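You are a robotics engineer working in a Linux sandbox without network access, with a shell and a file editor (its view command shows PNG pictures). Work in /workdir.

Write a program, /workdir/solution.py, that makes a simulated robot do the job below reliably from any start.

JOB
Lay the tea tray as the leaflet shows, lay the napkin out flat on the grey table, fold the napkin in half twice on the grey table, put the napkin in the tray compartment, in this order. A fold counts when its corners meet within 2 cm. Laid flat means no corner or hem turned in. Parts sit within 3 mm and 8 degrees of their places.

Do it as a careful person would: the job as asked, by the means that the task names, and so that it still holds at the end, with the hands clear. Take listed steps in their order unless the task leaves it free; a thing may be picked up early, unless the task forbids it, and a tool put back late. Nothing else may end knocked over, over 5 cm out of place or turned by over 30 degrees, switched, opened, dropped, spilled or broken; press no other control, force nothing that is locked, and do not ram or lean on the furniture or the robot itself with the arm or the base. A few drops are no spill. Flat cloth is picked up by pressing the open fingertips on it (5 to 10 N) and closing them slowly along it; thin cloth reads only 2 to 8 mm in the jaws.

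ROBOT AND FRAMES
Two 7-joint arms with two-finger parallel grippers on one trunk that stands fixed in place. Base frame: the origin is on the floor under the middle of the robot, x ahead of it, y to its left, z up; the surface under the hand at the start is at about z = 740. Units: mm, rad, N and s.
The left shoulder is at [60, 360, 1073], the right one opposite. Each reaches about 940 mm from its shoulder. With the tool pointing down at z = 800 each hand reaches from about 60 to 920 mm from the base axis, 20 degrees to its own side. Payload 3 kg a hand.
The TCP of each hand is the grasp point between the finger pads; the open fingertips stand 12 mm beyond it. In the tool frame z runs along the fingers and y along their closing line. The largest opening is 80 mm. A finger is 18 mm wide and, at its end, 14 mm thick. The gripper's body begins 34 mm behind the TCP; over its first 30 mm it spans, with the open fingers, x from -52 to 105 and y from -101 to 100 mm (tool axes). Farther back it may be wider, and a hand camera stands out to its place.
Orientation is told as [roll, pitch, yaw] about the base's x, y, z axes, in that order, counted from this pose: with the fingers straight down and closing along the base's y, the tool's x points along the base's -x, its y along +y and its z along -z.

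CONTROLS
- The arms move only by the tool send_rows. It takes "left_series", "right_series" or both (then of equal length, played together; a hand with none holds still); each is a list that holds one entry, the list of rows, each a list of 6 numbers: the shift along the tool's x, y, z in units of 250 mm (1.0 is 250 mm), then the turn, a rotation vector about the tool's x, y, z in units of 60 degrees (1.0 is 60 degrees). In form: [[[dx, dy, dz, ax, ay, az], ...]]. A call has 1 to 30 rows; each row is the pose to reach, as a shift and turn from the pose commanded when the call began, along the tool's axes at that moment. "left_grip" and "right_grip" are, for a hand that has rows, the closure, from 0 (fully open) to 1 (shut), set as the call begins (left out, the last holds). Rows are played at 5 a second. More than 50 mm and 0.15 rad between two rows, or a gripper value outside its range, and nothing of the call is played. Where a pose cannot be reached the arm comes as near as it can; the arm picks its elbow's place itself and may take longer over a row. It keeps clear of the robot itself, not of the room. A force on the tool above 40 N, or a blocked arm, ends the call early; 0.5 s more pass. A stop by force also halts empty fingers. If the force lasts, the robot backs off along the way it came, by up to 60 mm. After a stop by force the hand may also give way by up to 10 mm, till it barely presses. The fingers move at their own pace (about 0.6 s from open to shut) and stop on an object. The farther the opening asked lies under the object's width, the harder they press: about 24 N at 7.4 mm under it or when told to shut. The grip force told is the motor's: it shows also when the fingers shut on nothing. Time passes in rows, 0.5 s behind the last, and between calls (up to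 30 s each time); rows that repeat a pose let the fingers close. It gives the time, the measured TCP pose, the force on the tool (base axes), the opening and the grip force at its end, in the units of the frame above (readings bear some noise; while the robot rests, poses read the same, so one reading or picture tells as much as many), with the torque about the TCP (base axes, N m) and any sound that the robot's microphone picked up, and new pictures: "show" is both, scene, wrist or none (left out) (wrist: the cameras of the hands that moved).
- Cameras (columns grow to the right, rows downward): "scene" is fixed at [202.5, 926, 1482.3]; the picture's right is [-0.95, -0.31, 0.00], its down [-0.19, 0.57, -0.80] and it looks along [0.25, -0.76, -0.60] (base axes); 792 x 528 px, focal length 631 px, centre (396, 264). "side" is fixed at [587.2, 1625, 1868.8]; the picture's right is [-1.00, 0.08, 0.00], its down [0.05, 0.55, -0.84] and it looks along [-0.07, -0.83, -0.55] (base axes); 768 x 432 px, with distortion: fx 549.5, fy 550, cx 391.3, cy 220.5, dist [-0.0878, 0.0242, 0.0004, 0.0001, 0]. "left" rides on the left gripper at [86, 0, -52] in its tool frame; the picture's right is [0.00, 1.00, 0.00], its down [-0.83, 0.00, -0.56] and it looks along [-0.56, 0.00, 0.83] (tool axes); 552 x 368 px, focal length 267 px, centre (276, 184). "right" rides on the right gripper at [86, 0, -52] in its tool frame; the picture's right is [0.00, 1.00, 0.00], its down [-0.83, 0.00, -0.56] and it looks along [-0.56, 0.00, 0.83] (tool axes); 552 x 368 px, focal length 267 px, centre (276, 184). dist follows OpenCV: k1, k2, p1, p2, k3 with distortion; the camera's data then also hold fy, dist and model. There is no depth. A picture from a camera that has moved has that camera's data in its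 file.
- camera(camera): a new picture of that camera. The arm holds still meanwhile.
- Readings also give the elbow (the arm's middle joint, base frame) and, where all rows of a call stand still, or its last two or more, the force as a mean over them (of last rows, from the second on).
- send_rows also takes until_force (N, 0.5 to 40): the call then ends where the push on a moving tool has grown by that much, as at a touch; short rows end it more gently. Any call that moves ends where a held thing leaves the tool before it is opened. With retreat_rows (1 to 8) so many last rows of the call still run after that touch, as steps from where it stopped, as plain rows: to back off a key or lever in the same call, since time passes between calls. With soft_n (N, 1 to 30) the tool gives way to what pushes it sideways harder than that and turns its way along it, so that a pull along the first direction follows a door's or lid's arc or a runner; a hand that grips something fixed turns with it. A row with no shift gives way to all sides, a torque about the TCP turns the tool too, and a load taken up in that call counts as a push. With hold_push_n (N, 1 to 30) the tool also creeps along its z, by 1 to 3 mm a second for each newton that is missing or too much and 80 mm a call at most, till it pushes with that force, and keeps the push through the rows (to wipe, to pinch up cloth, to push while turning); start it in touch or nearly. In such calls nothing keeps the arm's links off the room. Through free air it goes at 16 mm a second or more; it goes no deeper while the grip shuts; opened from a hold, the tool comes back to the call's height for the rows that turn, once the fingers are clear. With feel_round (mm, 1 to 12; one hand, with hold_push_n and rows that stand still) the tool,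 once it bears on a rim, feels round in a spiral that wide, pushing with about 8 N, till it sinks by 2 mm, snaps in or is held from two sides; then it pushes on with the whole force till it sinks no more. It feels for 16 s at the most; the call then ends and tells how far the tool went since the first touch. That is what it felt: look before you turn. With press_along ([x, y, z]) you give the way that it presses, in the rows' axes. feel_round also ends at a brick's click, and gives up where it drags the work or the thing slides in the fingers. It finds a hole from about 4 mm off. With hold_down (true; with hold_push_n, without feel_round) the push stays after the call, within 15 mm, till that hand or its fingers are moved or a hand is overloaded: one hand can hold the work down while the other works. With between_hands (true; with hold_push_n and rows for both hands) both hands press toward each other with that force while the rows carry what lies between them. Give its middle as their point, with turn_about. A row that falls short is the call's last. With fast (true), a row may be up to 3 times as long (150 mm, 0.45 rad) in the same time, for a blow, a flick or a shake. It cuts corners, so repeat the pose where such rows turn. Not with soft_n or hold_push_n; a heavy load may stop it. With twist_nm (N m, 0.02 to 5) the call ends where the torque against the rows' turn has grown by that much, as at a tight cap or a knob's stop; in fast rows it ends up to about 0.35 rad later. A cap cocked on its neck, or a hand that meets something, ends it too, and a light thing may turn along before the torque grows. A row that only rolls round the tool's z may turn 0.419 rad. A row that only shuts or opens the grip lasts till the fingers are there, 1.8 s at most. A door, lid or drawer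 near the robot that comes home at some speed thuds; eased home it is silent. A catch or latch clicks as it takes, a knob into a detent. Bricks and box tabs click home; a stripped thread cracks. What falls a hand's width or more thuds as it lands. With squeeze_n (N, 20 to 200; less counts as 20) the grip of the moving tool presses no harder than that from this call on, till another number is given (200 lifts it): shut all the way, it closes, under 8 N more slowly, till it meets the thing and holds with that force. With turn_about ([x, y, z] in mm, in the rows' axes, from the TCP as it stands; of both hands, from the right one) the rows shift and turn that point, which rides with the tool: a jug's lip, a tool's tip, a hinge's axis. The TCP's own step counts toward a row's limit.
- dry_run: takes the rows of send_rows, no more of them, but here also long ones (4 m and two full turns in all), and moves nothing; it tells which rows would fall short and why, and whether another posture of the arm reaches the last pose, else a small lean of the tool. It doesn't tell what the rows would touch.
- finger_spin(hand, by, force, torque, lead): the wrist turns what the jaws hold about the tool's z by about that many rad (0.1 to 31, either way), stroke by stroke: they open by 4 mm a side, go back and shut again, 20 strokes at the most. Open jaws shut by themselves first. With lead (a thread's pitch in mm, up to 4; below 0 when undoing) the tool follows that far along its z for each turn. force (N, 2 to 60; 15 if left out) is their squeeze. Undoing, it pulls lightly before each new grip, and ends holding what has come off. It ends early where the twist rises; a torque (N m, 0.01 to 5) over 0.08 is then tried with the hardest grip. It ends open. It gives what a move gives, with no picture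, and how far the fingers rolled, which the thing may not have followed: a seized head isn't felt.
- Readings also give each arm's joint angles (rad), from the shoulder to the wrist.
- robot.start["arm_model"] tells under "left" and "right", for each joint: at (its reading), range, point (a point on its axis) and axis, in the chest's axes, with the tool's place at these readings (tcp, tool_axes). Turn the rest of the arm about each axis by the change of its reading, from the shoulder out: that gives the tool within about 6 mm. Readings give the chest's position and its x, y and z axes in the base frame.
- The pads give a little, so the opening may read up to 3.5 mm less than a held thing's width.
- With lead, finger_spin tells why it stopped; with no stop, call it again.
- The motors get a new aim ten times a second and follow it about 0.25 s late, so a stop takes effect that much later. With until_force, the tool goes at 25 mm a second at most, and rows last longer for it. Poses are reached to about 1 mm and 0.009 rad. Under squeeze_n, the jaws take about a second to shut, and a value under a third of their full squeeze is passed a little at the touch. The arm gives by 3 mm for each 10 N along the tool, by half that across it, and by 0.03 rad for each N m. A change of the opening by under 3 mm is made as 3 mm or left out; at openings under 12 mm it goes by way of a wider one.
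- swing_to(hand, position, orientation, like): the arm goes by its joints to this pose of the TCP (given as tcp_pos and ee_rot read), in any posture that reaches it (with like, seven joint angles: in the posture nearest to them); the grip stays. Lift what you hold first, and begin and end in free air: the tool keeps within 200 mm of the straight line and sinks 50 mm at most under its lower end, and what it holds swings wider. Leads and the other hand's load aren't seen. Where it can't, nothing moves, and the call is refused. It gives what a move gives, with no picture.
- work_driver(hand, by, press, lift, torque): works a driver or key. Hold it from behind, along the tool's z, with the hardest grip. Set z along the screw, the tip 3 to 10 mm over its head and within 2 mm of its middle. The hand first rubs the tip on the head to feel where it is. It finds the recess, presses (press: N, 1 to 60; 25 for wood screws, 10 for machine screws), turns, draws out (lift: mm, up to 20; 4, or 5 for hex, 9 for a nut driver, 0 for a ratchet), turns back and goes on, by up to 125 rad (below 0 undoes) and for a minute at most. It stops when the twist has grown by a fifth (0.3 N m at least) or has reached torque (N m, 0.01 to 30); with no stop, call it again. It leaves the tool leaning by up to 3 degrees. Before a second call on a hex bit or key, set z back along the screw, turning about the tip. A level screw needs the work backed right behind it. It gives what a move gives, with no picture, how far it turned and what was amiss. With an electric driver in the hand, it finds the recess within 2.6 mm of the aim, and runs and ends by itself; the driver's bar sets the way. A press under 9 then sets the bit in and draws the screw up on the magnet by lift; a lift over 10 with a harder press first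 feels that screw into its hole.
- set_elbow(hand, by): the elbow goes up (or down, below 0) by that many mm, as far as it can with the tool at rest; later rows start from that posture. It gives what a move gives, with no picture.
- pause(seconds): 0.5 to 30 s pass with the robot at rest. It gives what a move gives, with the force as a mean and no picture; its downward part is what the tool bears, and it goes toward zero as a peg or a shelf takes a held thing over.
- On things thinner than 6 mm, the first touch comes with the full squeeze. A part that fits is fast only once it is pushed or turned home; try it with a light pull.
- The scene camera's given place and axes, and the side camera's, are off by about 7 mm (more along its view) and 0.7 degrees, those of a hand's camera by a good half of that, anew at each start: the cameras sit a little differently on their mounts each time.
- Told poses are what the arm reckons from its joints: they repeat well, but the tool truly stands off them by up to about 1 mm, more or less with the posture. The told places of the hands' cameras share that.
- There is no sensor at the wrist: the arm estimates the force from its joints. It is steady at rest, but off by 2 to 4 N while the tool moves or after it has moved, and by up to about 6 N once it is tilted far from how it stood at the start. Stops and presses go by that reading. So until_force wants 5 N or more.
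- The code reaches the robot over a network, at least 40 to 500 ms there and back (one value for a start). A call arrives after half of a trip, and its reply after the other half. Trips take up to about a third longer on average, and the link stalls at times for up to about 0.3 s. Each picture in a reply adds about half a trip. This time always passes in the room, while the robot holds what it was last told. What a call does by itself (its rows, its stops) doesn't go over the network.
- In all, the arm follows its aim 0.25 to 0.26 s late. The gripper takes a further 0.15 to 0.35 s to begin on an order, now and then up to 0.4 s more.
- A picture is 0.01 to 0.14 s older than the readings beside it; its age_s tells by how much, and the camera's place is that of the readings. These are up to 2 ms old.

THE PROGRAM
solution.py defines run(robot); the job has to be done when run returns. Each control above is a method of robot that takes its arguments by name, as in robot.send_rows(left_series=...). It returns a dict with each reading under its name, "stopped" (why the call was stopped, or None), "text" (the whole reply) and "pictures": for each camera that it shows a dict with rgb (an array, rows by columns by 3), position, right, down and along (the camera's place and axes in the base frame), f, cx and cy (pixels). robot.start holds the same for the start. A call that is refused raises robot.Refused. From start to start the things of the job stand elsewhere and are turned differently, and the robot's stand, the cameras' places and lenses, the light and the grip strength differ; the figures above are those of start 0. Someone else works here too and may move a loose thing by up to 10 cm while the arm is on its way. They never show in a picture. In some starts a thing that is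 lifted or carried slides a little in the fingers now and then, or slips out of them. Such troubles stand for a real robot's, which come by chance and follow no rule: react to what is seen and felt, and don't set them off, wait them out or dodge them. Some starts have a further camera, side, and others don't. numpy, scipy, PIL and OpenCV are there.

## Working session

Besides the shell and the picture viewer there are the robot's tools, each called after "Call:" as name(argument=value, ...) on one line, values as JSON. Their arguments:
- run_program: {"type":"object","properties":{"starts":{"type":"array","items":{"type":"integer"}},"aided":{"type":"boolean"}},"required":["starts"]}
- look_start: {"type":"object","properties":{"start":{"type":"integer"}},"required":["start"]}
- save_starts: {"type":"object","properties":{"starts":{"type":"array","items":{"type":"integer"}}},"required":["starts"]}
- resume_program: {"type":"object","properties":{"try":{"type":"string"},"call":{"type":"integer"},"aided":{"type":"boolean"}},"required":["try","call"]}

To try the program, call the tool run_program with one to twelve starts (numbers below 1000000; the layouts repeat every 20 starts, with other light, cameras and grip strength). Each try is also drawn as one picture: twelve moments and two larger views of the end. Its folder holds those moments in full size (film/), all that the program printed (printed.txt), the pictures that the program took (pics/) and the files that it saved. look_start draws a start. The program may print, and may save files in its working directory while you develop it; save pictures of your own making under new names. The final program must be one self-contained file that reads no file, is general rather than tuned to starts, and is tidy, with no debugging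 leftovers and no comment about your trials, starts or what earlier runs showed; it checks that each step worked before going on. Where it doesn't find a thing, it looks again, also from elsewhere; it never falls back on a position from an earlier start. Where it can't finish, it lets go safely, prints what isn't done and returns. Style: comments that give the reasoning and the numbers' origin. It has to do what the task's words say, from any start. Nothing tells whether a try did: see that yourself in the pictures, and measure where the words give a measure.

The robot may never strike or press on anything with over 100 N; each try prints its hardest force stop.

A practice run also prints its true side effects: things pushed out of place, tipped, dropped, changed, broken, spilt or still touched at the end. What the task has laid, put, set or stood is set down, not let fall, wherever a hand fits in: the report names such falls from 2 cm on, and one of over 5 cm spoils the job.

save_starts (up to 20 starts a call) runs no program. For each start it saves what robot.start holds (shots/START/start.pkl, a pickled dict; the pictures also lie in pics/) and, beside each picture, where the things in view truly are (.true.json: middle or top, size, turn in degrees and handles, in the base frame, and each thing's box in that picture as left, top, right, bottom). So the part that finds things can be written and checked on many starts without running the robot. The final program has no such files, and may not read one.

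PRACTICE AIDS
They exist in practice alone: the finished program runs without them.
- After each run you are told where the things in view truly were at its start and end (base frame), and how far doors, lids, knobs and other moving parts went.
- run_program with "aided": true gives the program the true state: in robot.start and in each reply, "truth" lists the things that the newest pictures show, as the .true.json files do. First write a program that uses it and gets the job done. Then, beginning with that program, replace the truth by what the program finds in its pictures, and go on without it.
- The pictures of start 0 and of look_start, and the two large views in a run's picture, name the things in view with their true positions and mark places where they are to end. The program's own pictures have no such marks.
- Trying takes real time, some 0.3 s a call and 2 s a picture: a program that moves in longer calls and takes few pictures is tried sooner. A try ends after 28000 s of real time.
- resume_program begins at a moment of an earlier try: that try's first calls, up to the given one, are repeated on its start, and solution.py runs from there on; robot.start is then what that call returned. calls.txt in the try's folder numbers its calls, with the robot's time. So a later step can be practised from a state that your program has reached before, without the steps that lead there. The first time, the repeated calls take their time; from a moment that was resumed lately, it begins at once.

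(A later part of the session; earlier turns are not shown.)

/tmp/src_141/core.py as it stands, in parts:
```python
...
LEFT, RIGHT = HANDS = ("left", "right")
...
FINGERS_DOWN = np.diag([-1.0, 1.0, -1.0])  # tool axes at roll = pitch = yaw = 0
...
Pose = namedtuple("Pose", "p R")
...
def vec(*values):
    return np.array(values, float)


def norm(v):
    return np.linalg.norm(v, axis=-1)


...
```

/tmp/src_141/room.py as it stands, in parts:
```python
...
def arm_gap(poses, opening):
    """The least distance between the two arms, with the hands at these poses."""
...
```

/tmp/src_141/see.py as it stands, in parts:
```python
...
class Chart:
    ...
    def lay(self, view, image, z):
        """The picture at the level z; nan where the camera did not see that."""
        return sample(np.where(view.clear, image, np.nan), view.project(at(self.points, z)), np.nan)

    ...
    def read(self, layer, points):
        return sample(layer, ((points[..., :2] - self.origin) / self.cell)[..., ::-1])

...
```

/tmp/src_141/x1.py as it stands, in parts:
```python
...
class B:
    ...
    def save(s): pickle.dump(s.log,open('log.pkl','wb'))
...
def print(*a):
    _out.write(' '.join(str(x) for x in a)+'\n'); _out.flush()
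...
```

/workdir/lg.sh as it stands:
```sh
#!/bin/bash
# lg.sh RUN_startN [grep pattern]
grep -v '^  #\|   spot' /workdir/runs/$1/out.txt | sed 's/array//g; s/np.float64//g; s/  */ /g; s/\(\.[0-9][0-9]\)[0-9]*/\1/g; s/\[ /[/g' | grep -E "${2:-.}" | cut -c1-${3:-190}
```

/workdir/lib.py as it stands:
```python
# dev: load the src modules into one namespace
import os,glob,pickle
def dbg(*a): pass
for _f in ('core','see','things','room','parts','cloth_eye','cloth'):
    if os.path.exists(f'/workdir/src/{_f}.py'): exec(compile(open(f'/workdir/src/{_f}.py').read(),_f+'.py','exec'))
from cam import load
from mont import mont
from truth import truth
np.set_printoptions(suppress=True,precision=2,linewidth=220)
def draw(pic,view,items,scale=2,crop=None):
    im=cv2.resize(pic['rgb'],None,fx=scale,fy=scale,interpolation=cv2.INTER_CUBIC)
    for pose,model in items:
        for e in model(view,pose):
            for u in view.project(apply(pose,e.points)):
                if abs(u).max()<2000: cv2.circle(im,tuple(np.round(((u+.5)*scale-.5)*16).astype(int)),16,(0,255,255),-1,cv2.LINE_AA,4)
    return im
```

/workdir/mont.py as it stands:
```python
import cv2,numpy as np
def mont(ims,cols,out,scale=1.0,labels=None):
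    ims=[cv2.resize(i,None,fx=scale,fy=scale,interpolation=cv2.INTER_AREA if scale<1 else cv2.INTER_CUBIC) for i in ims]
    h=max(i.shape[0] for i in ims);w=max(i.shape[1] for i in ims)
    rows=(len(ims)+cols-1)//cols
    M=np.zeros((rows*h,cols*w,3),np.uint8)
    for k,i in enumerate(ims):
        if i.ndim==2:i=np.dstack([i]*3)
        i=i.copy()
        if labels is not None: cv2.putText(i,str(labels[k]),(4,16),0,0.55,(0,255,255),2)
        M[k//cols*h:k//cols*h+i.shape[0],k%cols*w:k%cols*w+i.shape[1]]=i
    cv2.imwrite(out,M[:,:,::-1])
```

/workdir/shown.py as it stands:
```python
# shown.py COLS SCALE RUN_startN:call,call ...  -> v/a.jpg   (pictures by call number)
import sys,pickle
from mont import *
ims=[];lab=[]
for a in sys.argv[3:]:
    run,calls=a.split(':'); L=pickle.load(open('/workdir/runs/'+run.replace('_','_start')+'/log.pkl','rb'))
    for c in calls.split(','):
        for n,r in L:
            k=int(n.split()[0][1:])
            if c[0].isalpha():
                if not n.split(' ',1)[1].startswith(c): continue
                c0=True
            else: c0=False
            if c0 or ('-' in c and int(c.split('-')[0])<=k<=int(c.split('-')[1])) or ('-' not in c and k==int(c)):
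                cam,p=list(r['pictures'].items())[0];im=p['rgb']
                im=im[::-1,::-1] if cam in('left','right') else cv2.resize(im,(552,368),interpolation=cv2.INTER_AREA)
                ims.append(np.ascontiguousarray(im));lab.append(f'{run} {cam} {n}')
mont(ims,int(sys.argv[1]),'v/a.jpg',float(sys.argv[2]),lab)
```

```bash
cd /workdir; ./lg.sh 142_start56 "^DO|^NAP|FAIL|Error" 170; python3 tops.py 142 56 "0:3" 0.7 3; cp v/a.jpg v/b.jpg; python3 shown.py 3 0.7 142_56:lift,hang,peel; python3 -c "
from PIL import Image
a,b=Image.open('v/a.jpg'),Image.open('v/b.jpg'); c=Image.new('RGB',(max(a.width,b.width),a.height+b.height)); c.paste(a,(0,0)); c.paste(b,(0,a.height)); c.save('v/a.jpg')"; cat src/parts.py
```

```text
NAP [[388, 56, 741], [357, 179, 741], [632, 165, 741], [645, -62, 741]] 0.55 774.0 [126.8 275.4 227.4 282.8] 
DO [459.7 -23.5] [-0.4 -0.9] ['left']
NAP [[409, -146, 741], [358, 1, 741], [531, -78, 741], [368, -92, 745]] 0.23 791.0 [155.6 190.2 163.6 67.9] 
DO drag (0, 2) 645.4 ['left', 'right'] [([465.0, 22.0], [72.0, 70.0]), ([411.0, -133.0], [-69.0, -23.0])]
NAP [[354, -158, 741], [398, 62, 741], [523, -95, 741], [369, -124, 746]] 0.31 779.0 [224.4 200.7 156.8 37.5] 
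DO drag (1, 3) 274.1 ['left', 'right'] [([387.0, 66.0], [-26.0, 43.0]), ([533.0, -101.0], [47.0, -6.0])]
NAP [[395, -163, 741], [375, 91, 741], [543, -84, 741], [405, -129, 749]] 0.36 779.0 [254.8 242.6 145.4 36.3] 


# ---------------------------------------------------------------- laying the tray

HOVER = 115.0  # from this far above, the camera sees past a held part to its seat
GRASP_GAP, RELEASE_GAP = 14.0, 7.0  # how much wider than a part the jaws are to take it and to let it go


Held = namedtuple("Held", "hand part width pose")  # the pose is the part's, in the tool frame


def grips(part):
    """For each pitch about the closing line: the pitch, the width between the pads, and the tool's poses in the part's frame."""
    spins = np.radians([0, 15, -15, 30, -30, 180, 165, 195, 150, 210] if part is TEAPOT else np.arange(0, 360, 15))
    for width, height, least, most in part.holds:
        for pitch in np.radians(np.unique(np.outer(range(least, most + 1, 9), (1, -1)))):
            # The pads' middle is 3 mm beyond the TCP.
            yield pitch, width, [drawn_back(Pose(height * UP, attitude(spin, pitch * heading(spin))), 3) for spin in spins]


class TeaSet:
    """Lays the tray. The right hand seats every part; one it cannot take upright is first stood on the table for it."""

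    def __init__(self, room):
        self.room = room
        self.held = None

    def lay(self):
        tries, trouble = Counter(), "it would not sit right"
        while part := next((part for part in SEATS if part not in self.room.seated), None):
            tries[part] += 1
            if tries[part] > 14:
                raise Failed(f"the {part.name} is not in its place: {trouble}")
            try:
                self.advance(part)
            except Failed as failure:
                trouble = str(failure)
                dbg("FAILED", trouble)

    def advance(self, part):
        """Brings the part one move nearer to its seat."""
        room = self.room
        self.put_aside()
        self.find(part)
        self.inspect(RIGHT if room.parts[part].p[1] < LOOKOUT[LEFT].p[1] - HANDS_APART else LEFT, part)
        if room.sits(part, 5, 15) and self.check(part):
            return
        hand, grasp, width, spot = self.plan(part)
        room.go(OTHER[hand], LOOKOUT[OTHER[hand]])
        self.pick(hand, part, grasp, width)
        self.place(spot)
        if spot is None:
            self.check(part)

    def still_held(self):
        if self.held and self.room.width(self.held.hand) < self.held.width - 6:
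            self.held = None
        return self.held

    def put_aside(self):
        """Stands a part that is still in a hand on the table."""
        if self.still_held():
            self.place(self.free_spot(self.held.hand, self.room.pose(self.held.hand).p))

    # ------------------------------------------------------------ seeing

    def find(self, part):
        room = self.room
        room.overview()
        if part not in room.parts:
            room.false_leads = []
        # Fingers, or taller things, may hide it from the lookouts.
        for y, x in itertools.product((450, 130, -200), (600, 400)):
            if part in room.parts:
                return
            hand = LEFT if y > 0 else RIGHT
            room.go(OTHER[hand], LOOKOUT[OTHER[hand]])
            room.find_parts(room.look_round(hand, vec(x, y, TABLE), 280))
        if part not in room.parts:
            raise Failed("it is not to be seen")

    def hide_others(self, views, part):
        """Masks the parts that stand nearer to the camera than this one."""
        middle = apply(self.room.parts[part], part.middle)
        for view, (other, pose) in itertools.product(views, self.room.parts.items()):
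            if norm(apply(pose, other.middle) - view.camera.p) < norm(middle - view.camera.p) - 1:
                other.hide(view, pose)
        return views

    def inspect(self, hand, part):
        room = self.room
        middle = apply(room.parts[part], part.middle)
        views = self.hide_others(room.look_round(hand, middle, HOVER + 25), part)
        # From the lookout a disc looks much the same either way up, so all the ways it may lie are tried anew.
        score, pose = max(settle(views, part, [room.parts.pop(part)], room.ground),
                          recognise(views, part, middle[:2], room.ground), key=first)
        if score < 0.6:
            chart = Chart(middle, vec(150, 150), 3.0)
            score, pose = max((score, pose), find_part(views, part, chart, room.on_table(chart.points), room.ground), key=first)
        dbg("INSPECT", hand, part.name, score, off(part, pose))
        if score < 0.45:
            room.false_leads = room.false_leads[-2:] + [middle]
            raise Failed("it is no longer where it was seen")
        room.parts[part] = pose

    def check(self, part, mm=2.6, degrees=3.5):
        """Measures whether a part sits in its seat. The task allows 3 mm; caught on the seat's rim it tilts by 4 degrees."""
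        room = self.room
        views = self.hide_others(room.look_round(RIGHT, apply(room.parts[part], part.middle), HOVER + 35, (-0.6, 0.6)), part)
        free = fit(views, room.parts[part], part.seated_edges, FREE, (9, 5, 3, 2))
        level = fit(views, upright(part, free), part.seated_edges, UPRIGHT, (3, 2))
        free_score, level_score = (likeness(views, pose, part, part.seated_edges) for pose in (free, level))
        room.parts[part] = level if level_score > 0.85 * free_score else free
        dbg("CHECK", part.name, free_score, level_score, off(part, free), off(part, level), "seat", local(room.seat(part), room.parts[part].p), room.sits(part, mm, degrees))
        room.seated.discard(part)
        if max(free_score, level_score) < 0.45:
            del room.parts[part]
        elif room.sits(part, mm, degrees):
            room.seated.add(part)
        return part in room.seated

    def in_hand(self):
        """Measures the held part anew, as it may have slid between the pads; gives the view and its pose in the tool."""
        if not self.still_held():
            raise Failed("it slipped out of the fingers")
        hand, part, _, held = self.held
        view, found = self.room.look(hand), [(0.25, held)]
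        slides = box(np.arange(-8, 9, 2), [0], np.arange(-4, 13, 2)) @ view.tool.R.T
        for swing in (None, 0, 0.2, -0.2, 0.45, -0.45):
            guess = compose(nudged(view.tool, vec(0, 0, 0, 0, swing or 0, 0)), held)
            if swing is not None:
                guess = scan([view], guess, part.edges, slides, over=7)[1]
            pose = fit([view], guess, part.edges, FREE / 3, (8, 4, 3, 2))
            # Only a knock swings it about the closing line, so that has to fit far better than a slide.
            found.append((likeness([view], pose, part) * (0.55 if swing else 1), compose(inverse(view.tool), pose)))
            if found[-1][0] > 0.65:
                break
        dbg("HELD", part.name, vec(*map(first, found[1:])) * 100, "slid", apply(best_of(found), part.middle) - apply(held, part.middle), off(part, compose(view.tool, best_of(found))))
        self.held = self.held._replace(pose=best_of(found))
        return view, self.held.pose

    # ------------------------------------------------------------ planning

    def merit(self, hand, pose, opening, obstacles):
        """How good a pose is to take or leave a part at; minus infinity if the hand cannot be there."""
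        lean, hover = norm(lean_of(-pose.R[:, 2])), drawn_back(pose, HOVER)
        if lean > 1.1 or (ease := min(comfort(hand, pose), comfort(hand, hover))) < 0:
            return -np.inf
        if SIDE[hand] * (pose.p[1] - LOOKOUT[OTHER[hand]].p[1]) < HANDS_APART and arm_gap({**LOOKOUT, hand: hover}, 80) < 60:
            return -np.inf
        corners = hand_corners(pose, opening)
        heights = corners[:, 2] - self.room.ground(corners)  # the first four are the fingertips'
        room = min(clearance(pose, opening, obstacles), 3 * heights[:4].min(), heights[4:].min() - 2, 16)
        strain = 2 * lean ** 2 + 3 * lean ** 4 + 0.1 * yaw_and_lean(hand, pose)[2]
        return np.sqrt(room) + ease - strain if room > 1 else -np.inf

    def leave_pose(self, held, spot):
        """The best (merit, tool pose) that puts the held part in its seat, or on a spot as nearly upright as the hand can."""
        room, part, tool = self.room, held.part, inverse(held.pose)
        place = room.seat(part) if spot is None else Pose(spot, np.eye(3))
        obstacles = room.obstacles(part, "napkin")
        if spot is None:  # what lies right under the part is its seat, not in the way
            obstacles = obstacles[norm((obstacles - place.p)[:, :2]) > 30]
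        spins = [0] if part is TEAPOT and spot is None else np.radians(np.arange(0, 360, 10))
        for tilt in [0] if spot is None else sorted(np.linspace(-np.pi, np.pi, 37), key=abs):
            R = turn(tilt * tool.R[:, 1])
            lying = compose(Pose(at(-R @ part.middle, -(part.points @ R[2]).min()), R), tool)
            poses = [compose(nudged(place, vec(0, 0, 0, 0, 0, spin)), lying) for spin in spins]
            merit, pose = max(((self.merit(held.hand, pose, held.width + RELEASE_GAP, obstacles), pose) for pose in poses), key=first)
            if merit > -np.inf:
                return merit - 25 * abs(tilt), pose
        return -np.inf, None

    def free_spot(self, hand, near):
        """Level ground with room around it, that this hand and the right one both reach."""
        room = self.room
        spots = room.chart.points[::4, ::4].reshape(-1, 2)
        good = (outside(room.table, TABLE_HALF, spots) < -65) & (abs(outside(room.board, BOARD_HALF, spots)) > 36)
        good &= outside(room.tray, TRAY_HALF, spots) > 0
        for reacher in (hand, RIGHT):
            good &= abs(norm(spots - SHOULDER[reacher][:2]) - 540) < 195
            good &= SIDE[reacher] * (spots[:, 1] - LOOKOUT[OTHER[reacher]].p[1]) > HANDS_APART + 10
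        if not good.any():
            raise Failed("there is no room to stand it on the table")
        spots = spots[good]
        room_round = np.minimum(cKDTree(room.obstacles()[:, :2]).query(spots)[0], -outside(room.table, TABLE_HALF, spots))
        spot = spots[np.argmax(np.minimum(room_round, 100) - 0.05 * norm(spots - near[:2]))]
        return at(spot, room.ground(spot))

    def options(self, part, hand, spot, obstacles):
        """The ways, each with its merit, in which a hand can take the part to a spot."""
        pose = self.room.parts[part]
        if part is not TEAPOT:  # a round part has no front; this way one closing line is level
            pose = Pose(pose.p, tipped(lean_of(pose.R[:, 2])) @ turn(bearing(pose.R[:, 2]) * UP))
        for pitch, width, tools in grips(part):
            leaving = None
            for tool in tools if spot is not None or (pitch == 0 and tilt_of(pose) < 0.6) else []:
                taking = self.merit(hand, compose(pose, tool), min(width + GRASP_GAP, 80), obstacles)
                if taking > -np.inf:
                    if leaving is None or part is TEAPOT:
                        leaving = self.leave_pose(Held(hand, part, width, inverse(tool)), spot)[0]
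                    if leaving > -np.inf:
                        yield taking + leaving, (hand, compose(pose, tool), width, spot)

    def plan(self, part):
        """The hand, its pose on the part, the part's width there, and the spot to stand it on (None: its seat)."""
        room = self.room
        for obstacles in (room.obstacles(part), room.obstacles(part, "napkin")):  # at a pinch the napkin gives way
            for moves in ([(RIGHT, None)], ((hand, self.free_spot(hand, room.parts[part].p)) for hand in HANDS)):
                if options := [option for move in moves for option in self.options(part, *move, obstacles)]:
                    dbg("PLAN", part.name, best_of(options)[::3], max(options, key=first)[0], yaw_and_lean(*best_of(options)[:2]))
                    return best_of(options)
        raise Failed("no hand can take it as it lies")

    # ------------------------------------------------------------ handling

    def pick(self, hand, part, grasp, width):
        room = self.room
        room.go(hand, drawn_back(grasp, HOVER), opening=80)
        # Someone may have moved the part meanwhile: look once more above it, and again round it before closing.
        for back, options in ((50, {"opening": width + GRASP_GAP}), (0, {"until_force": 8}), (0, None)):
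            view = self.hide_others([room.look(hand)], part)[0]
            seen = fit([view], room.parts[part], part.edges, vec(3, 3, 0.3, 1e-5, 1e-5, 1e-5), (9, 5, 3))
            dbg("NEAR", back, likeness([view], seen, part), seen.p - room.parts[part].p)
            there = likeness([view], seen, part) > 0.3 and norm(seen.p - room.parts[part].p) < 6
            if not there or (options and not room.move({hand: [drawn_back(grasp, back)] * 2}, step=30, **options)):
                room.move({hand: drawn_back(grasp, HOVER)}, step=20)
                raise Failed("it is not where the fingers came to take it")
        room.rest([hand], 3, opening=0)
        if abs(room.width(hand) - width + 1) > 4.5:
            room.rest([hand], 2, opening=max(room.width(hand), width) + RELEASE_GAP)
            room.move({hand: drawn_back(grasp, HOVER)}, step=20)
            raise Failed("the fingers did not close on it")
        self.held = Held(hand, part, width, compose(inverse(room.pose(hand)), room.parts.pop(part)))
        room.false_leads = []
        room.move({hand: shifted(drawn_back(room.pose(hand), 25), 15 * UP)}, step=15)

    def place(self, spot):
        """Stands the held part on `spot`, or with None in its seat."""
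        room, (hand, part, width, _) = self.room, self.held
        held = self.in_hand()[1]
        goal = self.leave_pose(self.held, spot)[1]
        if goal is None:
            raise Failed("it has shifted too far in the fingers")
        place = compose(goal, held)
        room.go(hand, shifted(goal, (HOVER if spot is None else 40) * UP), load=apply(held, part.points))
        view, held = self.in_hand()
        if spot is None:
            self.aim(view, part, held)
            place = room.seat(part) if part is TEAPOT else Pose(room.seat(part).p, place.R)
        goal = compose(place, inverse(held))
        # Stop just above the seat's rim, so that the last move is short and hence exact.
        entry = shifted(goal, (12 + (part.pieces[0][:, 2].max() if spot is None else 0)) * UP)
        room.move({hand: [entry] * 2}, step=20)
        if self.still_held():
            room.move({hand: shifted(goal, -6 * UP)}, step=2.5, until_force=6)
        standing = compose(room.pose(hand), held)
        dbg("DOWN", part.name, standing.p - place.p)
        if not self.still_held() or (spot is None and standing.p[2] > place.p[2] + 5.5):
            room.move({hand: shifted(entry, 20 * UP)}, step=15)
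            raise Failed("it does not go into its seat" if self.held else "it slipped out of the fingers")
        room.rest([hand], 2, opening=width + RELEASE_GAP)
        self.held, room.parts[part] = None, standing
        room.move({hand: [drawn_back(room.pose(hand), back) for back in (10, 30, 75)]}, step=25)

    def aim(self, view, part, held):
        """Measures the seat in the picture that shows the held part, so that the camera's errors cancel."""
        room, support = self.room, SEATS[part][0]
        part.hide(view, compose(view.tool, held))
        for other in set(room.parts) - {support} - ({TEAPOT} if support is INFUSER else set()):
            other.hide(view, room.parts[other])
        before, model = (room.tray, tray_edges) if support is None else (room.parts[support], support.seated_edges)
        seen = fit([view], before, model, LEVEL, (7, 4, 2))
        dbg("AIM", agreement([view], seen, model), seen.p - before.p, off(support or "tray", seen))
        if agreement([view], seen, model)[0] < 0.4:
            room.seated.discard(support)
            raise Failed("its seat is no longer where it was seen")
        if support is None:
            room.tray = seen
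        else:
            room.parts[support] = seen
```

View /workdir/v/a.jpg

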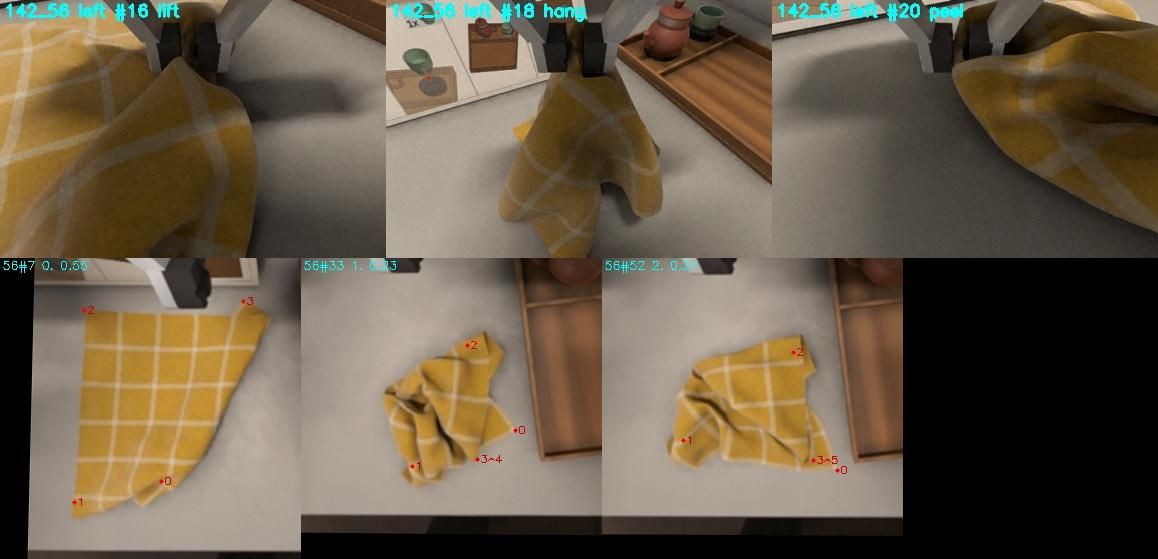

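Call:
resume_program(try="122_start51", call=573, aided=true)

```text
start 51: the program ran to its end; ended at 1295 s after 80 calls; force stops 0; side effects: none; picture: runs/143_start51/film.png
truly, at the start (base frame, mm): tea tray middle [508.0, -182.0, 752.0], turned 118.0 degrees; clay teapot middle [625.0, 333.0, 777.0], turned 77.0 degrees; tea infuser middle [584.0, 501.0, 773.0], turned -174.0 degrees; teapot lid middle [458.0, 317.0, 761.0], turned -103.0 degrees; cup saucer middle [378.0, 374.0, 756.0], turned -90.0 degrees; tea cup middle [367.0, 500.0, 769.0], turned -32.0 degrees; napkin middle [575.0, 106.0, 763.0], its own corners [[494.0, 90.0, 741.0], [553.0, 168.0, 742.0], [643.0, 160.0, 741.0], [620.0, -22.0, 741.0]], 25% lying open; tray compartment top [557.0, -156.0, 748.0], turned 118.0 degrees; white parts board middle [477.0, 417.0, 744.0], turned -90.0 degrees; leaflet middle [844.0, -5.0, 873.0], turned -87.0 degrees
truly, at the end (base frame, mm): tea tray middle [508.0, -182.0, 752.0], turned 118.0 degrees; clay teapot middle [436.0, -268.0, 779.0], turned 120.0 degrees; tea infuser middle [437.0, -267.0, 795.0], turned 95.0 degrees; teapot lid middle [438.0, -267.0, 828.0], turned -131.0 degrees; cup saucer middle [381.0, -167.0, 756.0], turned 171.0 degrees; tea cup middle [381.0, -166.0, 776.0], turned -122.0 degrees; napkin middle [534.0, 188.0, 741.0], its own corners [[360.0, 40.0, 741.0], [386.0, 356.0, 741.0], [707.0, 331.0, 742.0], [680.0, 18.0, 741.0]], 96% lying open; grey table top [635.0, 58.0, 740.0], turned 90.0 degrees; tray compartment top [557.0, -156.0, 748.0], turned 118.0 degrees; leaflet middle [844.0, -5.0, 873.0], turned -87.0 degrees; white parts board middle [476.0, 468.0, 744.0], turned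 -90.0 degrees
truly, parts that move: pizza box left lid wing turns from 90 (shut) to 0 (open) degrees: 0 at the start, 0 to 0 on the way, 0 at the end; pizza box left back ear turns from 90 (shut) to 0 (open) degrees: 0 at the start, 0 to 0 on the way, 0 at the end; pizza box left front ear turns from 90 (shut) to 0 (open) degrees: 0 at the start, 0 to 0 on the way, 0 at the end
```

```bash
cd /workdir; ./lg.sh 143_start51 "^DO|^NAP|FAIL|Error" 170; cat > stack.py <<'E'
from PIL import Image
a,b=Image.open('v/a.jpg'),Image.open('v/b.jpg'); c=Image.new('RGB',(max(a.width,b.width),a.height+b.height)); c.paste(a,(0,0)); c.paste(b,(0,a.height)); c.save('v/a.jpg')
E
python3 tops.py 143 51 "0:3" 0.7 3; cp v/a.jpg v/b.jpg; python3 shown.py 3 0.55 143_51:lift,hang,peel; python3 stack.py
```

```text
NAP [[386, 27, 741], [386, 346, 741], [688, 276, 741], [710, 31, 741]] 0.92 758.0 [319. 310. 246. 324.] 
DO [686.3 310.7] [0.3 1. ] ['left']
NAP [[400, 37, 741], [420, 357, 741], [709, 324, 741], [722, 62, 741]] 0.83 776.0 [320.6 290.9 262.3 323. ] 
DO drag (0, 3) 74.8 ['left', 'right'] [([694.0, 316.0], [15.0, -3.0]), ([709.0, 71.0], [2.0, -56.0])]
NAP [[398, 31, 741], [421, 350, 741], [728, 316, 741], [721, 18, 741]] 0.92 768.0 [319.8 308.9 298.1 323.3] 
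DO scrape 3 45.2 ['right'] [([483.0, 227.0], [-178.0, 0.0])]
NAP [[360, 40, 741], [386, 356, 741], [707, 331, 742], [680, 18, 741]] 0.96 750.0 [317.1 322. 314.2 320.8] 
```

View /workdir/v/a.jpg

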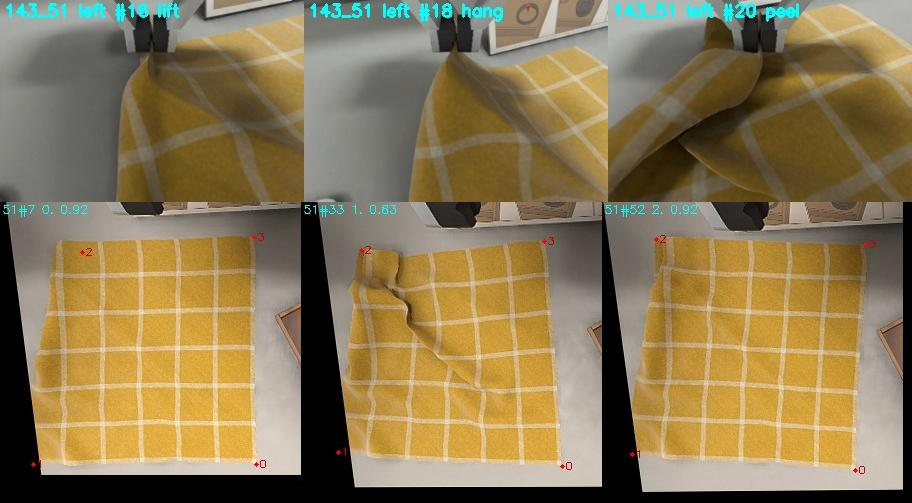

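```bash
cd /workdir; for s in 2 14 13 17 18 24 33 4; do echo "== $s"; grep -A7 "^FOLD 2" runs/123_start$s/out.txt | grep -E "^FOLD|grip|FAILED" | head -3 | cut -c1-330 | sed 's/send_rows {[^}]*}//; s/F\[[^]]*\]//g'; done; cat lay.py; sed -n 1,60p src/things.py
```

```text
== 2
FOLD 2 lean [np.float64(0.36), np.float64(0.0)] 20 len 135
FOLD 2 lean [np.float64(0.36), np.float64(0.0)] 20 len 135
  #220   L[492.9,111.4,841.3][0.0,-0.36,-1.09] w42.6  R[556.8,-11.3,838.1][-0.0,-0.0,2.05] w42.9  t393.8 stopped in row 2 (left hand): the arm was blocked (arm near the other arm); the commanded pose is now the measured one  rt526 
== 14
FOLD 2 lean [np.float64(0.36), np.float64(0.0)] 20 len 140
  #158   L[456.8,121.3,840.1][0.0,-0.36,-0.87] w42.6  R[549.2,12.3,838.4][0.0,0.0,2.28] w42.5  t293.3 stopped in row 4 (left hand): the arm was blocked (arm near the other arm); the commanded pose is now the measured one  rt355 
FAILED the hands do not get down to the napkin
== 13
FOLD 2 lean [np.float64(0.36), np.float64(0.0)] 20 len 137
  #149   L[418.9,-14.8,760.0][0.0,-0.36,-1.06] w42.7  R[487.9,-136.8,758.4][0.0,0.01,2.08] w42.8  t289.7   rt348 
  #150   L[418.9,-14.5,759.8][0.0,-0.36,-1.06] w42.7  R[487.9,-136.9,758.3][0.0,0.01,2.08] w42.8  t291.1   rt353 
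== 17
FOLD 2 lean [np.float64(0.28), np.float64(0.0)] 20 len 137
  #145   L[423.3,33.0,759.8][0.0,-0.28,-1.09] w42.6  R[486.4,-91.7,757.2][0.0,0.0,2.05] w42.8  t268.2   rt345 
  #146   L[423.1,33.0,759.9][0.0,-0.28,-1.09] w42.6  R[486.3,-91.4,757.3][0.0,0.0,2.05] w42.8  t269.6   rt349 
== 18
FOLD 2 lean [np.float64(0.36), np.float64(0.0)] 20 len 143
  #368   L[481.4,106.0,759.2][-0.0,-0.36,-1.05] w42.9  R[554.3,-20.8,757.7][-0.0,0.0,2.09] w42.9  t670.5   rt1044 
  #369   L[481.6,106.2,759.4][-0.0,-0.36,-1.05] w42.9  R[554.0,-21.0,757.4][-0.0,0.0,2.09] w42.9  t671.8   rt1048 
== 24
FOLD 2 lean [np.float64(0.36), np.float64(0.0)] 20 len 138
  #330   L[470.1,142.9,760.6][-0.0,-0.36,-1.08] w42.5  R[536.4,18.9,757.9][-0.0,0.0,2.06] w42.8  t667.7   rt1005 
  #331   L[470.0,143.2,760.3][-0.0,-0.36,-1.08] w42.5  R[536.8,18.6,757.2][-0.0,0.0,2.06] w42.8  t669.1   rt1011 
== 33
FOLD 2 lean [np.float64(0.36), np.float64(0.0)] 20 len 142
  #832   L[422.6,-12.4,761.1][-0.0,-0.36,-1.12] w42.8  R[487.7,-142.0,757.3][-0.0,0.0,2.03] w42.8  t1559.8   rt2277 
  #833   L[423.1,-12.0,760.2][-0.01,-0.36,-1.12] w42.8  R[487.5,-142.0,757.4][-0.0,0.0,2.03] w42.8  t1561.0   rt2280 
== 4
FOLD 2 lean [np.float64(0.36), np.float64(0.0)] 20 len 136
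  #163   L[471.8,143.8,760.6][0.0,-0.36,-1.04] w42.5  R[542.4,24.1,757.6][0.0,-0.0,2.1] w42.5  t323.6   rt390 
  #164   L[471.7,143.9,760.5][0.0,-0.36,-1.03] w42.5  R[542.5,24.0,757.6][0.0,-0.0,2.1] w42.5  t325.1   rt394 
exec(open('/workdir/lib.py').read())
import json
TR=json.load(open('/workdir/truth.json'))
class FR:
    start={}
def mk(n,stacked=True):
    room=Room(FR()); T=TR[str(n)]
    P=lambda n,dy=0:Pose(at(T[n].get('centre',T[n].get('top')),740),turn(np.radians(T[n]['yaw']+dy)*UP))
    room.table=P('grey table',-90); room.tray=P('tea tray'); room.leaflet=P('leaflet',90); room.board=P('white parts board',90) if 'white parts board' in T else Pose(at(np.mean([T[k]['centre'] for k in ('clay teapot','tea infuser','teapot lid','cup saucer','tea cup')],0),740),np.eye(3))
    for p in (TEAPOT,INFUSER,LID,SAUCER,CUP): room.parts[p]=room.seat(p)
    c=Cloth(room); m=c.choose_place(); return room,c,m,T


# ---------------------------------------------------------------- the things and their measures
# All in mm, taken from close-up pictures of the things. Each frame has its origin
# in the middle of the thing's underside.

TABLE_HALF, BOARD_HALF, TRAY_HALF, LEAFLET_HALF = vec(345, 637), vec(140, 90), vec(120, 162), vec(96, 210)
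BOARD_TOP, TRAY_FLOOR, TRAY_RIM, TRAY_WALL, LEAFLET_TOP = 8.0, 8.0, 24.0, 5.75, 265.0
BIG_RING, SMALL_RING, COMPARTMENT = vec(-43, 104.1, TRAY_FLOOR), vec(74.2, 104.1, TRAY_FLOOR), vec(0, -55, TRAY_FLOOR)
COMPARTMENT_HALF, DIVIDER_Y = vec(113, 100), 52.0


def tray_edges(view, pose):
    eye, edges = local(pose, view.camera.p), []
    for outward, distance, ends in sides(TRAY_HALF):
        # From outside a wall its foot is the tray's outline, from inside its top.
        edges.append(line_edges(view, pose, *ends + UP * TRAY_RIM * (eye @ outward < distance), outward, WARM, 16))
        if eye @ outward < distance - 40:
            edges.append(line_edges(view, pose, *ends + UP * TRAY_RIM - outward * TRAY_WALL, -outward, LIGHT, 16))
    for (centre, radius), side in itertools.product(((BIG_RING, 30.3), (SMALL_RING, 24.25)), (-1, 1)):
        edges.append(circle_edges(view, pose, centre + 3 * UP, radius - 2.85 * side, side, WARM))
    return edges


def board_edges(view, pose):
    return [line_edges(view, pose, *ends + UP * BOARD_TOP, outward, LIGHT, 30) for outward, _, ends in sides(BOARD_HALF)]


def pad_edges(view, pose):
    """The outline of the dark pads of the fully open fingers, in the tool frame."""
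    corners = vec([9.5, 40, 8.7], [9.5, 48.9, 8.7], [9.5, 48.9, -5.2], [-9.5, 48.9, -5.2], [-9.5, 40, -5.2])
    edges = []
    for pad in (corners, corners * vec(1, -1, 1)):
        edges += [line_edges(view, pose, 0.9 * a + 0.1 * b, 0.1 * a + 0.9 * b, 0.1 * (pad.mean(0) - (a + b) / 2), LIGHT, 9)
                  for a, b in zip(pad, pad[1:])]
    return edges


def turned(*profile):
    """Points of a convex piece made on the wheel, from its (radius, height) pairs."""
    return np.vstack([circle(radius, z) for radius, z in profile])


def tube(*stations):
    """Points of a tube along (x, height, radius) stations in the plane y = 0."""
    stations = vec(*stations)
    line = np.insert(stations[:, :2], 1, 0, axis=1)
    spokes = circle(1.0, 0.0, 12)
    return np.vstack([point + radius * (spokes[:, :1] * np.cross(way, [0, 1, 0]) + spokes[:, 1:2] * vec(0, 1, 0))
                      for point, way, radius in zip(line, unit(np.gradient(line, axis=0)), stations[:, 2])])


class Part:
    """A piece of the tea set as a union of convex pieces, of which the first goes into its seat.

    rims: radius and height of circles that show from above; tilts: the other angles at which it can come to rest;
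    holds: its width and height where the pads can take it, and how far off its axis the tool is then, least and most.
    """

    def __init__(self, name, colour, channel, pieces, rims, tilts, holds):
```

```bash
cd /workdir; sed -n 60,241p src/things.py; grep -n "unfurl\|lay_anew\|GATHERS, " src/cloth.py | head
```

```text
    def __init__(self, name, colour, channel, pieces, rims, tilts, holds):
        self.name, self.colour, self.channel, self.pieces = name, colour, channel, pieces
        self.rims, self.holds, self.tilts = rims, holds, tilts
        self.points = np.vstack(pieces)
        self.middle = UP * self.points[:, 2].max() / 2

    def edges(self, view, pose, skip=0):
        pixels = [view.project(apply(pose, piece)) for piece in self.pieces]
        hulls = [cv2.convexHull(p.astype(np.float32), returnPoints=False)[:, 0] for p in pixels]
        corners = [p[hull] for p, hull in zip(pixels, hulls)]
        steps = [np.roll(c, -1, 0) - c for c in corners]
        normals = [-across(unit(step)) for step in steps]
        spacing = max(norm(step).sum() for step in steps) / 56
        kept = []
        for k in range(skip, len(hulls)):
            walked = np.concatenate([[0], np.cumsum(norm(steps[k]))])
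            share, index = np.modf(np.interp(np.arange(0, walked[-1] - 0.01, spacing), walked, np.arange(len(walked))))
            index, ring = index.astype(int), self.pieces[k][hulls[k]]
            points = ring[index] + share[:, None] * (np.roll(ring, -1, 0) - ring)[index]
            seen, free = view.project(apply(pose, points)), np.ones(len(points), bool)
            for other in set(range(len(hulls))) - {k}:
                free &= (seen @ normals[other].T - np.sum(corners[other] * normals[other], 1)).max(1) > 1
            kept.append((points[free], normals[k][index[free]]))
        edges = [Edges(*map(np.vstack, zip(*kept)), self.channel)]
        return edges + [circle_edges(view, pose, z * UP, radius, -1, ANY)
                        for radius, z in self.rims if unit(local(pose, view.camera.p) - z * UP)[2] > 0.25]

    def seated_edges(self, view, pose):
        return self.edges(view, pose, skip=1)

    def hide(self, view, pose):
        for piece in self.pieces:
            view.hide(apply(pose, piece))


TEAPOT = Part("teapot", "clay", CLAY, [
    turned((25.5, 0), (25.5, 5)),
    turned((25.5, 5), (32.7, 12), (36.5, 24), (36.8, 31), (35.5, 40), (31.3, 50), (26.4, 55.5)),
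    turned((26.4, 55.5), (26.4, 62)),
    tube((33, 47.5, 3.5), (46, 49.5, 3.5), (54, 48.5, 3.5), (59, 42.5, 3.5), (60, 35.5, 3.5), (59, 27.5, 3.5),
         (54, 21.5, 3.5), (48, 19.5, 3.5), (36, 18.5, 3.5)),
    tube((-36, 27.5, 7.4), (-50.5, 35.6, 5.5)),
    tube((-50.5, 35.6, 5.5), (-60, 56, 3.8))], rims=[(22.3, 62)], tilts=(88,),
    holds=[(74, 31, 0, 0)])  # too tall for the palm to be pitched over it
INFUSER = Part("infuser", "steel", ANY, [
    turned((18.7, 0), (19.8, 2), (21.3, 40)),
    turned((26.6, 40.5), (26.6, 49.5))], rims=[(18.2, 49.5), (26.6, 49.5)], tilts=(80, 180),
    holds=[(51, 51, 0, 99), (41, 16, 108, 234)])
LID = Part("lid", "clay", CLAY, [
    turned((16.4, 0), (16.4, 7)),
    turned((26.4, 8), (26.4, 9.8), (6.3, 16.5)),
    turned((6.3, 16.5), (7.9, 27), (5.9, 31))], rims=[(5.9, 31)], tilts=(135,),
    holds=[(16, 28, 0, 36), (53, 9, 81, 189)])
SAUCER = Part("saucer", "black", DARK, [
    turned((20, 0), (20, 4)),
    turned((20, 4), (28.4, 10.8), (28.9, 16))], rims=[(15.9, 9.4)], tilts=(180,),
    holds=[(57, 16, 0, 54), (57, 3, 126, 234)])
CUP = Part("cup", "green", GREEN, [
    turned((14.4, 0), (14.4, 6)),
    turned((14.4, 6), (22.4, 17), (26, 42))], rims=[(22.8, 42)], tilts=(65, 85, 180),
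    holds=[(50, 35, 0, 108), (48, 22, 117, 234)])

# The leaflet's steps in their order: what each part goes on (None: the tray) and where it then stands on that.
SEATS = {TEAPOT: (None, BIG_RING), INFUSER: (TEAPOT, 22 * UP), LID: (INFUSER, 43 * UP),
         SAUCER: (None, SMALL_RING), CUP: (SAUCER, 7 * UP)}


# ---------------------------------------------------------------- finding the things

# How far a fit may go from its first guess: shifts in mm, then turns in rad.
FREE = vec(10, 10, 10, 0.3, 0.3, 0.3)
UPRIGHT = vec(10, 10, 10, 1e-5, 1e-5, 0.3)
LEVEL = vec(30, 30, 1e-3, 1e-5, 1e-5, 0.2)


def tilt_of(pose):
    return norm(lean_of(pose.R[:, 2]))


def upright(part, pose):
    R = tipped(lean_of(pose.R[:, 2])).T @ pose.R
    return Pose(apply(pose, part.middle) - part.middle, R)


def rough_mount(picture):
    """How far the camera is off its told place, by where the open fingers' pads show."""
    view, steps = View(picture, np.zeros(6)), np.linspace(-12, 12, 21)
    _, pads = scan([view], view.tool, pad_edges, box(steps, steps, 1.5 * steps) @ view.told.R.T, over=5)
    return np.concatenate([(view.tool.p - pads.p) @ view.told.R, np.zeros(3)])


def fine_mount(pictures, mount, pose, model):
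    """The camera's mount and a level thing's pose that together explain the thing and the pads in all pictures."""
    views, bare = [View(picture, mount).hide_fingers(80) for picture in pictures], [View(p, mount) for p in pictures[-2:]]
    unknown = np.concatenate([np.zeros(6), mount])
    for reach in (10, 7, 4, 2, 2):
        for view in views + bare:
            view.camera = nudged(view.told, unknown[6:])
        thing = edge_misfit(views, [nudged(pose, unknown[:6])] * len(views), model, reach)
        pads = edge_misfit(bare, [view.tool for view in bare], pad_edges, min(reach, 5))

        def misses(x):
            return np.concatenate([thing([nudged(pose, x[:6])] * len(views), [nudged(v.told, x[6:]) for v in views]),
                                   pads([view.tool for view in bare], [nudged(v.told, x[6:]) for v in bare])])
        # The mounts are told to be off by about 4 mm, more along the view, and 0.4 degrees.
        unknown = solve(misses, unknown, np.concatenate([LEVEL, vec(4, 4, 6, 0.007, 0.007, 0.007)]), reach)
    return unknown[6:], nudged(pose, unknown[:6])


def rest_attitudes(part):
    """Ways the part may lie: upright, propped on the board's edge (about 22 degrees), or tipped over."""
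    bearings = np.radians(np.arange(0, 360, 15))
    if part is TEAPOT:
        return [turn(b * UP) @ turn([np.radians(roll), 0, 0]) for roll in (0, 88, -88) for b in bearings]
    return [tipped(np.radians(tilt) * heading(b)) for tilt in (0, 22, *part.tilts)
            for b in bearings[::{0: 24, 22: 3, 180: 24}.get(tilt, 1)]]


def likeness(views, pose, part, model=None):
    """How well the pictures bear out the part at this pose, by its edges and its colour (0 to 1)."""
    borne, shown = agreement(views, pose, model or part.edges)
    body = apply(pose, part.pieces[1])
    areas = [view.covered_by(body) & view.clear for view in views]

    def share(colour):
        return sum((view.colour(colour) & area).sum() for view, area in zip(views, areas)) / (np.sum(areas) + 1)
    coloured = share(part.colour)
    if part is INFUSER:  # grey but for what its side mirrors, and at least a sixth of it glints
        coloured = min(3 * coloured, 0.5) * np.interp(share("grey"), (0.4, 0.8), (0, 1))
    return borne * min(1.0, coloured / 0.5) * min(1.0, shown / 0.3)


def settle(views, part, guesses, ground):
    """Fits the part from each guess; gives the best (likeness, pose). ground(points) is the height of what is under them."""
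    scale = np.mean([view.focal / norm(view.camera.p - guesses[0].p) for view in views])  # px a mm

    def fitted(guess, freedom=FREE):
        pose = fit(views, guess, part.edges, freedom, (3 + 4 * scale, 2 + 2 * scale, 3, 2))
        points = apply(pose, part.points)
        # A disc has the same outline either way up, but the wrong way up it would float.
        gap = abs(np.min(points[:, 2] - ground(points)))
        return likeness(views, pose, part) * np.interp(gap, (3, 9), (1, 0.8)) * (0.93 if pose.R[2, 2] < -0.3 else 1), pose

    score, pose = max(map(fitted, guesses), key=first)
    if score < 0.85:
        tips = [compose(pose, Pose(part.middle - R @ part.middle, R)) for R in map(tipped, circle(0.22, 0, 6))]
        score, pose = max((score, pose), *map(fitted, tips), key=first)
    if tilt_of(pose) < 0.35:
        # A small tilt hardly shows from above, so it has to fit clearly better than none.
        level_score, level = fitted(upright(part, pose), UPRIGHT)
        if level_score > (0.9 if len(views) > 1 else 0.8) * score:
            return level_score, level
    return score, pose


def recognise(views, part, spot, ground):
    """The best (likeness, pose) of the part within 20 mm of a spot on the table."""
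    guesses = []
    scale = np.mean([view.focal / norm(view.camera.p - at(spot, TABLE)) for view in views])
    for R in rest_attitudes(part):
        pose = Pose(at(spot - (R @ part.middle)[:2], ground(spot) - (part.points @ R[2]).min()), R)
        guesses.append(scan(views, pose, part.edges, grid((20, 20), 4), over=2 + 4 * scale))
    return settle(views, part, [pose for _, pose in guesses[:1] + sorted(guesses[1:], key=first)[-6:]], ground)


def find_part(views, part, chart, allowed, ground):
    """Tries the spots where the part's colour gathers, the strongest first."""
    share = chart.share(views, part.colour, TABLE + BOARD_TOP + part.middle[2]) * allowed
    # A patch about 50 mm across counts for more than a wide area, such as a shadow.
    evidence = ndimage.gaussian_filter(share, 15 / chart.cell) - 0.8 * ndimage.gaussian_filter(share, 45 / chart.cell)
    best = (0.0, None)
    for _ in range(5):
        spot = chart.points[np.unravel_index(evidence.argmax(), evidence.shape)]
        if evidence.max() < 0.1 or best[0] > 0.7:
            break
        evidence[norm(chart.points - spot) < 45] = 0
        near = sorted((view for view in views if view.shows(at(spot + circle(25, 0, 8)[:, :2], TABLE + 25)).mean() > 0.4),
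                      key=lambda view: norm(view.camera.p - at(spot, TABLE)))[:3]
        if near:
            best = max(best, recognise(near, part, spot, ground), key=first)
            dbg("   spot", part.name, spot, best[0])
    return best
8:GATHERS, GRIP_AT = ((43, 29), (64, 30)), 11
61:    """The task of unfurl(), for a flap of this width: up till it hangs free, then down and inward so that it trails."""
293:    def unfurl(self, paths, opening):
```

```bash
cd /workdir; cat > /tmp/g.py <<'E'
exec(open('/workdir/lay.py').read())
def P(p,r): return Pose(vec(*p),Rotation.from_euler('xyz',r).as_matrix()@FINGERS_DOWN)
for n,l,lr,r,rr in [('2 X',[492.9,111.4,841.3],[0.0,-0.36,-1.09],[556.8,-11.3,838.1],[0,0,2.05]),('14 X',[456.8,121.3,840.1],[0,-.36,-.87],[549.2,12.3,838.4],[0,0,2.28]),
 ('13',[418.9,-14.8,841.0],[0,-.36,-1.06],[487.9,-136.8,838.4],[0,0,2.08]),('17',[423.3,33.0,840.8],[0,-.28,-1.09],[486.4,-91.7,838],[0,0,2.05]),('18',[481.4,106.0,841],[0,-.36,-1.05],[554.3,-20.8,838],[0,0,2.09]),('24',[470.1,142.9,841],[0,-.36,-1.08],[536.4,18.9,838],[0,0,2.06]),('4',[471.8,143.8,841],[0,-.36,-1.04],[542.4,24.1,838],[0,0,2.1])]:
    print(n,round(arm_gap({LEFT:P(l,lr),RIGHT:P(r,rr)},43),1),round(norm(vec(*l)-vec(*r)),1))
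E
python3 /tmp/g.py; for s in 2 14; do grep -A12 "^FOLD 2" runs/123_start$s/out.txt | grep -v camera| head -14 | cut -c1-250 | sed 's/F\[[^]]*\]//g; s/; the commanded.*//'; done; ./lg.sh 122_start40 "" 200 | head -8; python3 shown.py 4 0.6 122_40:2,3,5,6
```

```text
2 X 45.1 138.4
14 X 30.0 142.9
13 29.3 140.2
17 29.5 139.8
18 46.3 146.3
24 52.5 140.6
4 46.6 139.0
FOLD 2 lean [np.float64(0.36), np.float64(0.0)] 20 len 135
  #196 swing_to {'hand': 'right', 'like': [np.float64(0.14133271367979852), 0.3, 0.0, 2.0, 0.0, 0.8, np.float64(0.1413327136797984)]}  R[551.9,-290.1,1089.0][0.01,0.59,0.0] w80.2  t349.8   rt480 cpu1.2
  #197 swing_to {'hand': 'left', 'like': [np.float64(0.5242376737615684), 0.3, 0.0, 2.0, 0.0, 0.8, np.float64(-0.5613090324642618)]}  L[490.7,111.2,890.3][0.0,-0.36,-1.08] w79.4  t352.6   rt483 
  #198 send_rows   L[491.6,110.0,840.6][0.0,-0.36,-1.08] w79.4  t354.9   rt486 
  #199 swing_to {'hand': 'right', 'like': [np.float64(0.6126872206246351), 0.3, 0.0, 2.0, 0.0, 0.8, np.float64(-1.4433587267393282)]}  R[555.7,-11.2,889.7][-0.0,0.0,2.06] w80.2  t357.9   rt488 
  #200 send_rows   R[556.3,-11.5,888.1][0.0,0.0,2.06] w80.2  t359.0 stopped in row 3 (left hand): the arm was blocked (arm near the other arm)
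  #201 swing_to {'hand': 'right', 'like': [np.float64(0.6126872206246351), 0.3, 0.0, 2.0, 0.0, 0.8, np.float64(-1.4433587267393282)]}  R[555.8,-11.4,890.0][-0.0,0.0,2.06] w80.2  t359.9   rt491 
  #202 send_rows   R[555.3,-11.1,838.6][0.0,-0.01,2.06] w80.2  t361.4   rt492 
  #203 send_rows {'right_grip': 0.4625, 'left_grip': 0.4625}  L[492.2,112.3,791.1][-0.0,-0.36,-1.08] w42.6  R[556.7,-12.8,788.0][0.01,0.0,2.05] w42.9  t363.3 stopped in row 6 (left hand): the arm was blocked (arm near t
FAILED the hands do not get down to the napkin
  #204 send_rows   L[492.2,111.3,882.5][0.0,-0.36,-1.08] w42.6  R[556.4,-11.8,880.2][0.0,0.0,2.06] w42.9  t366.4   rt497 
  #205 send_rows {'right_grip': 0.0}  R[556.7,-12.0,889.5][0.0,0.0,2.06] w80.2  t367.8   rt499 
  #206 swing_to {'hand': 'right', 'like': [np.float64(0.14133271367979852), 0.3, 0.0, 2.0, 0.0, 0.8, np.float64(0.1413327136797984)]}  R[552.6,-290.5,1088.8][0.0,0.59,-0.0] w80.2  t370.9   rt502 
--
FOLD 2 lean [np.float64(0.36), np.float64(0.0)] 20 len 140
  #153 swing_to {'hand': 'right', 'like': [np.float64(0.14133271367979852), 0.3, 0.0, 2.0, 0.0, 0.8, np.float64(0.1413327136797984)]}  R[551.8,-290.5,1089.5][0.0,0.59,0.0] w79.6  t282.6   rt347 cpu1.0
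  #154 swing_to {'hand': 'left', 'like': [np.float64(0.541479313369422), 0.3, 0.0, 2.0, 0.0, 0.8, np.float64(-0.32272306626921843)]}  L[456.6,121.7,890.7][0.0,-0.36,-0.87] w79.6  t285.8   rt349 
  #155 send_rows   L[456.0,121.6,840.7][-0.0,-0.36,-0.86] w79.6  t287.3   rt350 
  #156 swing_to {'hand': 'right', 'like': [np.float64(0.6507341544793103), 0.3, 0.0, 2.0, 0.0, 0.8, np.float64(-1.6266561194718427)]}  R[549.8,13.0,889.8][0.0,0.0,2.28] w79.6  t290.5   rt352 
  #157 send_rows   R[549.2,12.4,838.5][-0.0,0.0,2.28] w79.6  t291.9   rt354 
  #158 send_rows {'right_grip': 0.4625, 'left_grip': 0.4625}  L[456.8,121.3,840.1][0.0,-0.36,-0.87] w42.6  R[549.2,12.3,838.4][0.0,0.0,2.28] w42.5  t293.3 stopped in row 4 (left hand): the arm was blocked (arm near the o
FAILED the hands do not get down to the napkin
  #159 send_rows {'right_grip': 0.0}  R[549.0,12.4,889.6][0.0,0.0,2.28] w79.6  t294.9   rt356 
  #160 swing_to {'hand': 'right', 'like': [np.float64(0.14133271367979852), 0.3, 0.0, 2.0, 0.0, 0.8, np.float64(0.1413327136797984)]}  R[552.4,-290.5,1089.0][-0.0,0.59,-0.0] w79.6  t298.1   rt358 
  #161 send_rows {'left_grip': 0.0}  L[456.8,121.6,890.3][0.0,-0.36,-0.87] w79.6  t299.6   rt359 
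  #162 swing_to {'hand': 'left', 'like': [np.float64(0.13246529342353738), 0.3, 0.0, 2.0, 0.0, 0.8, np.float64(0.13246529342353738)]}  L[442.6,309.4,1053.2][0.0,0.06,-0.0] w79.6  t302.1   rt361 
  #163 swing_to {'hand': 'right', 'like': [np.float64(0.6948000016746406), 0.3, 0.0, 2.0, 0.0, 0.8, np.float64(0.6948000016746406)]}  R[442.3,-40.5,1052.7][-0.0,0.06,0.0] w79.6  t304.0   rt362 
--
MOUNT left [-0.1 -1.7 1.9 0.1 -0.3 0. ] @[665 450 740] err[150.1 11.4]
MOUNT right [0.7 -0.8 -7.4 -0.4 0.1 0.1] @[492 -179 740] err[-0.1 -1.2] y-88.7/-89
ROOM @[552 59 740] err[-83. 1.] @[375 473 740] err[-460. 326.] y1.0/-86
TRAY 0.97 @[492 -179 740] err[0.1 -1.3] y-88.7/-89
FOUND teapot 0.85 @[613 402 773] err[2.3 0.3 -5.5] y7.7/-172 t0.0/0
FOUND cup 1 @[591 511 769] err[-0. 1.4 0.2] t0.0/0
FOUND lid 0.90 @[504 397 761] err[-0.2 0.6 -1.6] t0.0/0
FOUND saucer 0.41 @[269 -210 759] err[-102.9 -572.2 4.5] t25.7/18
```

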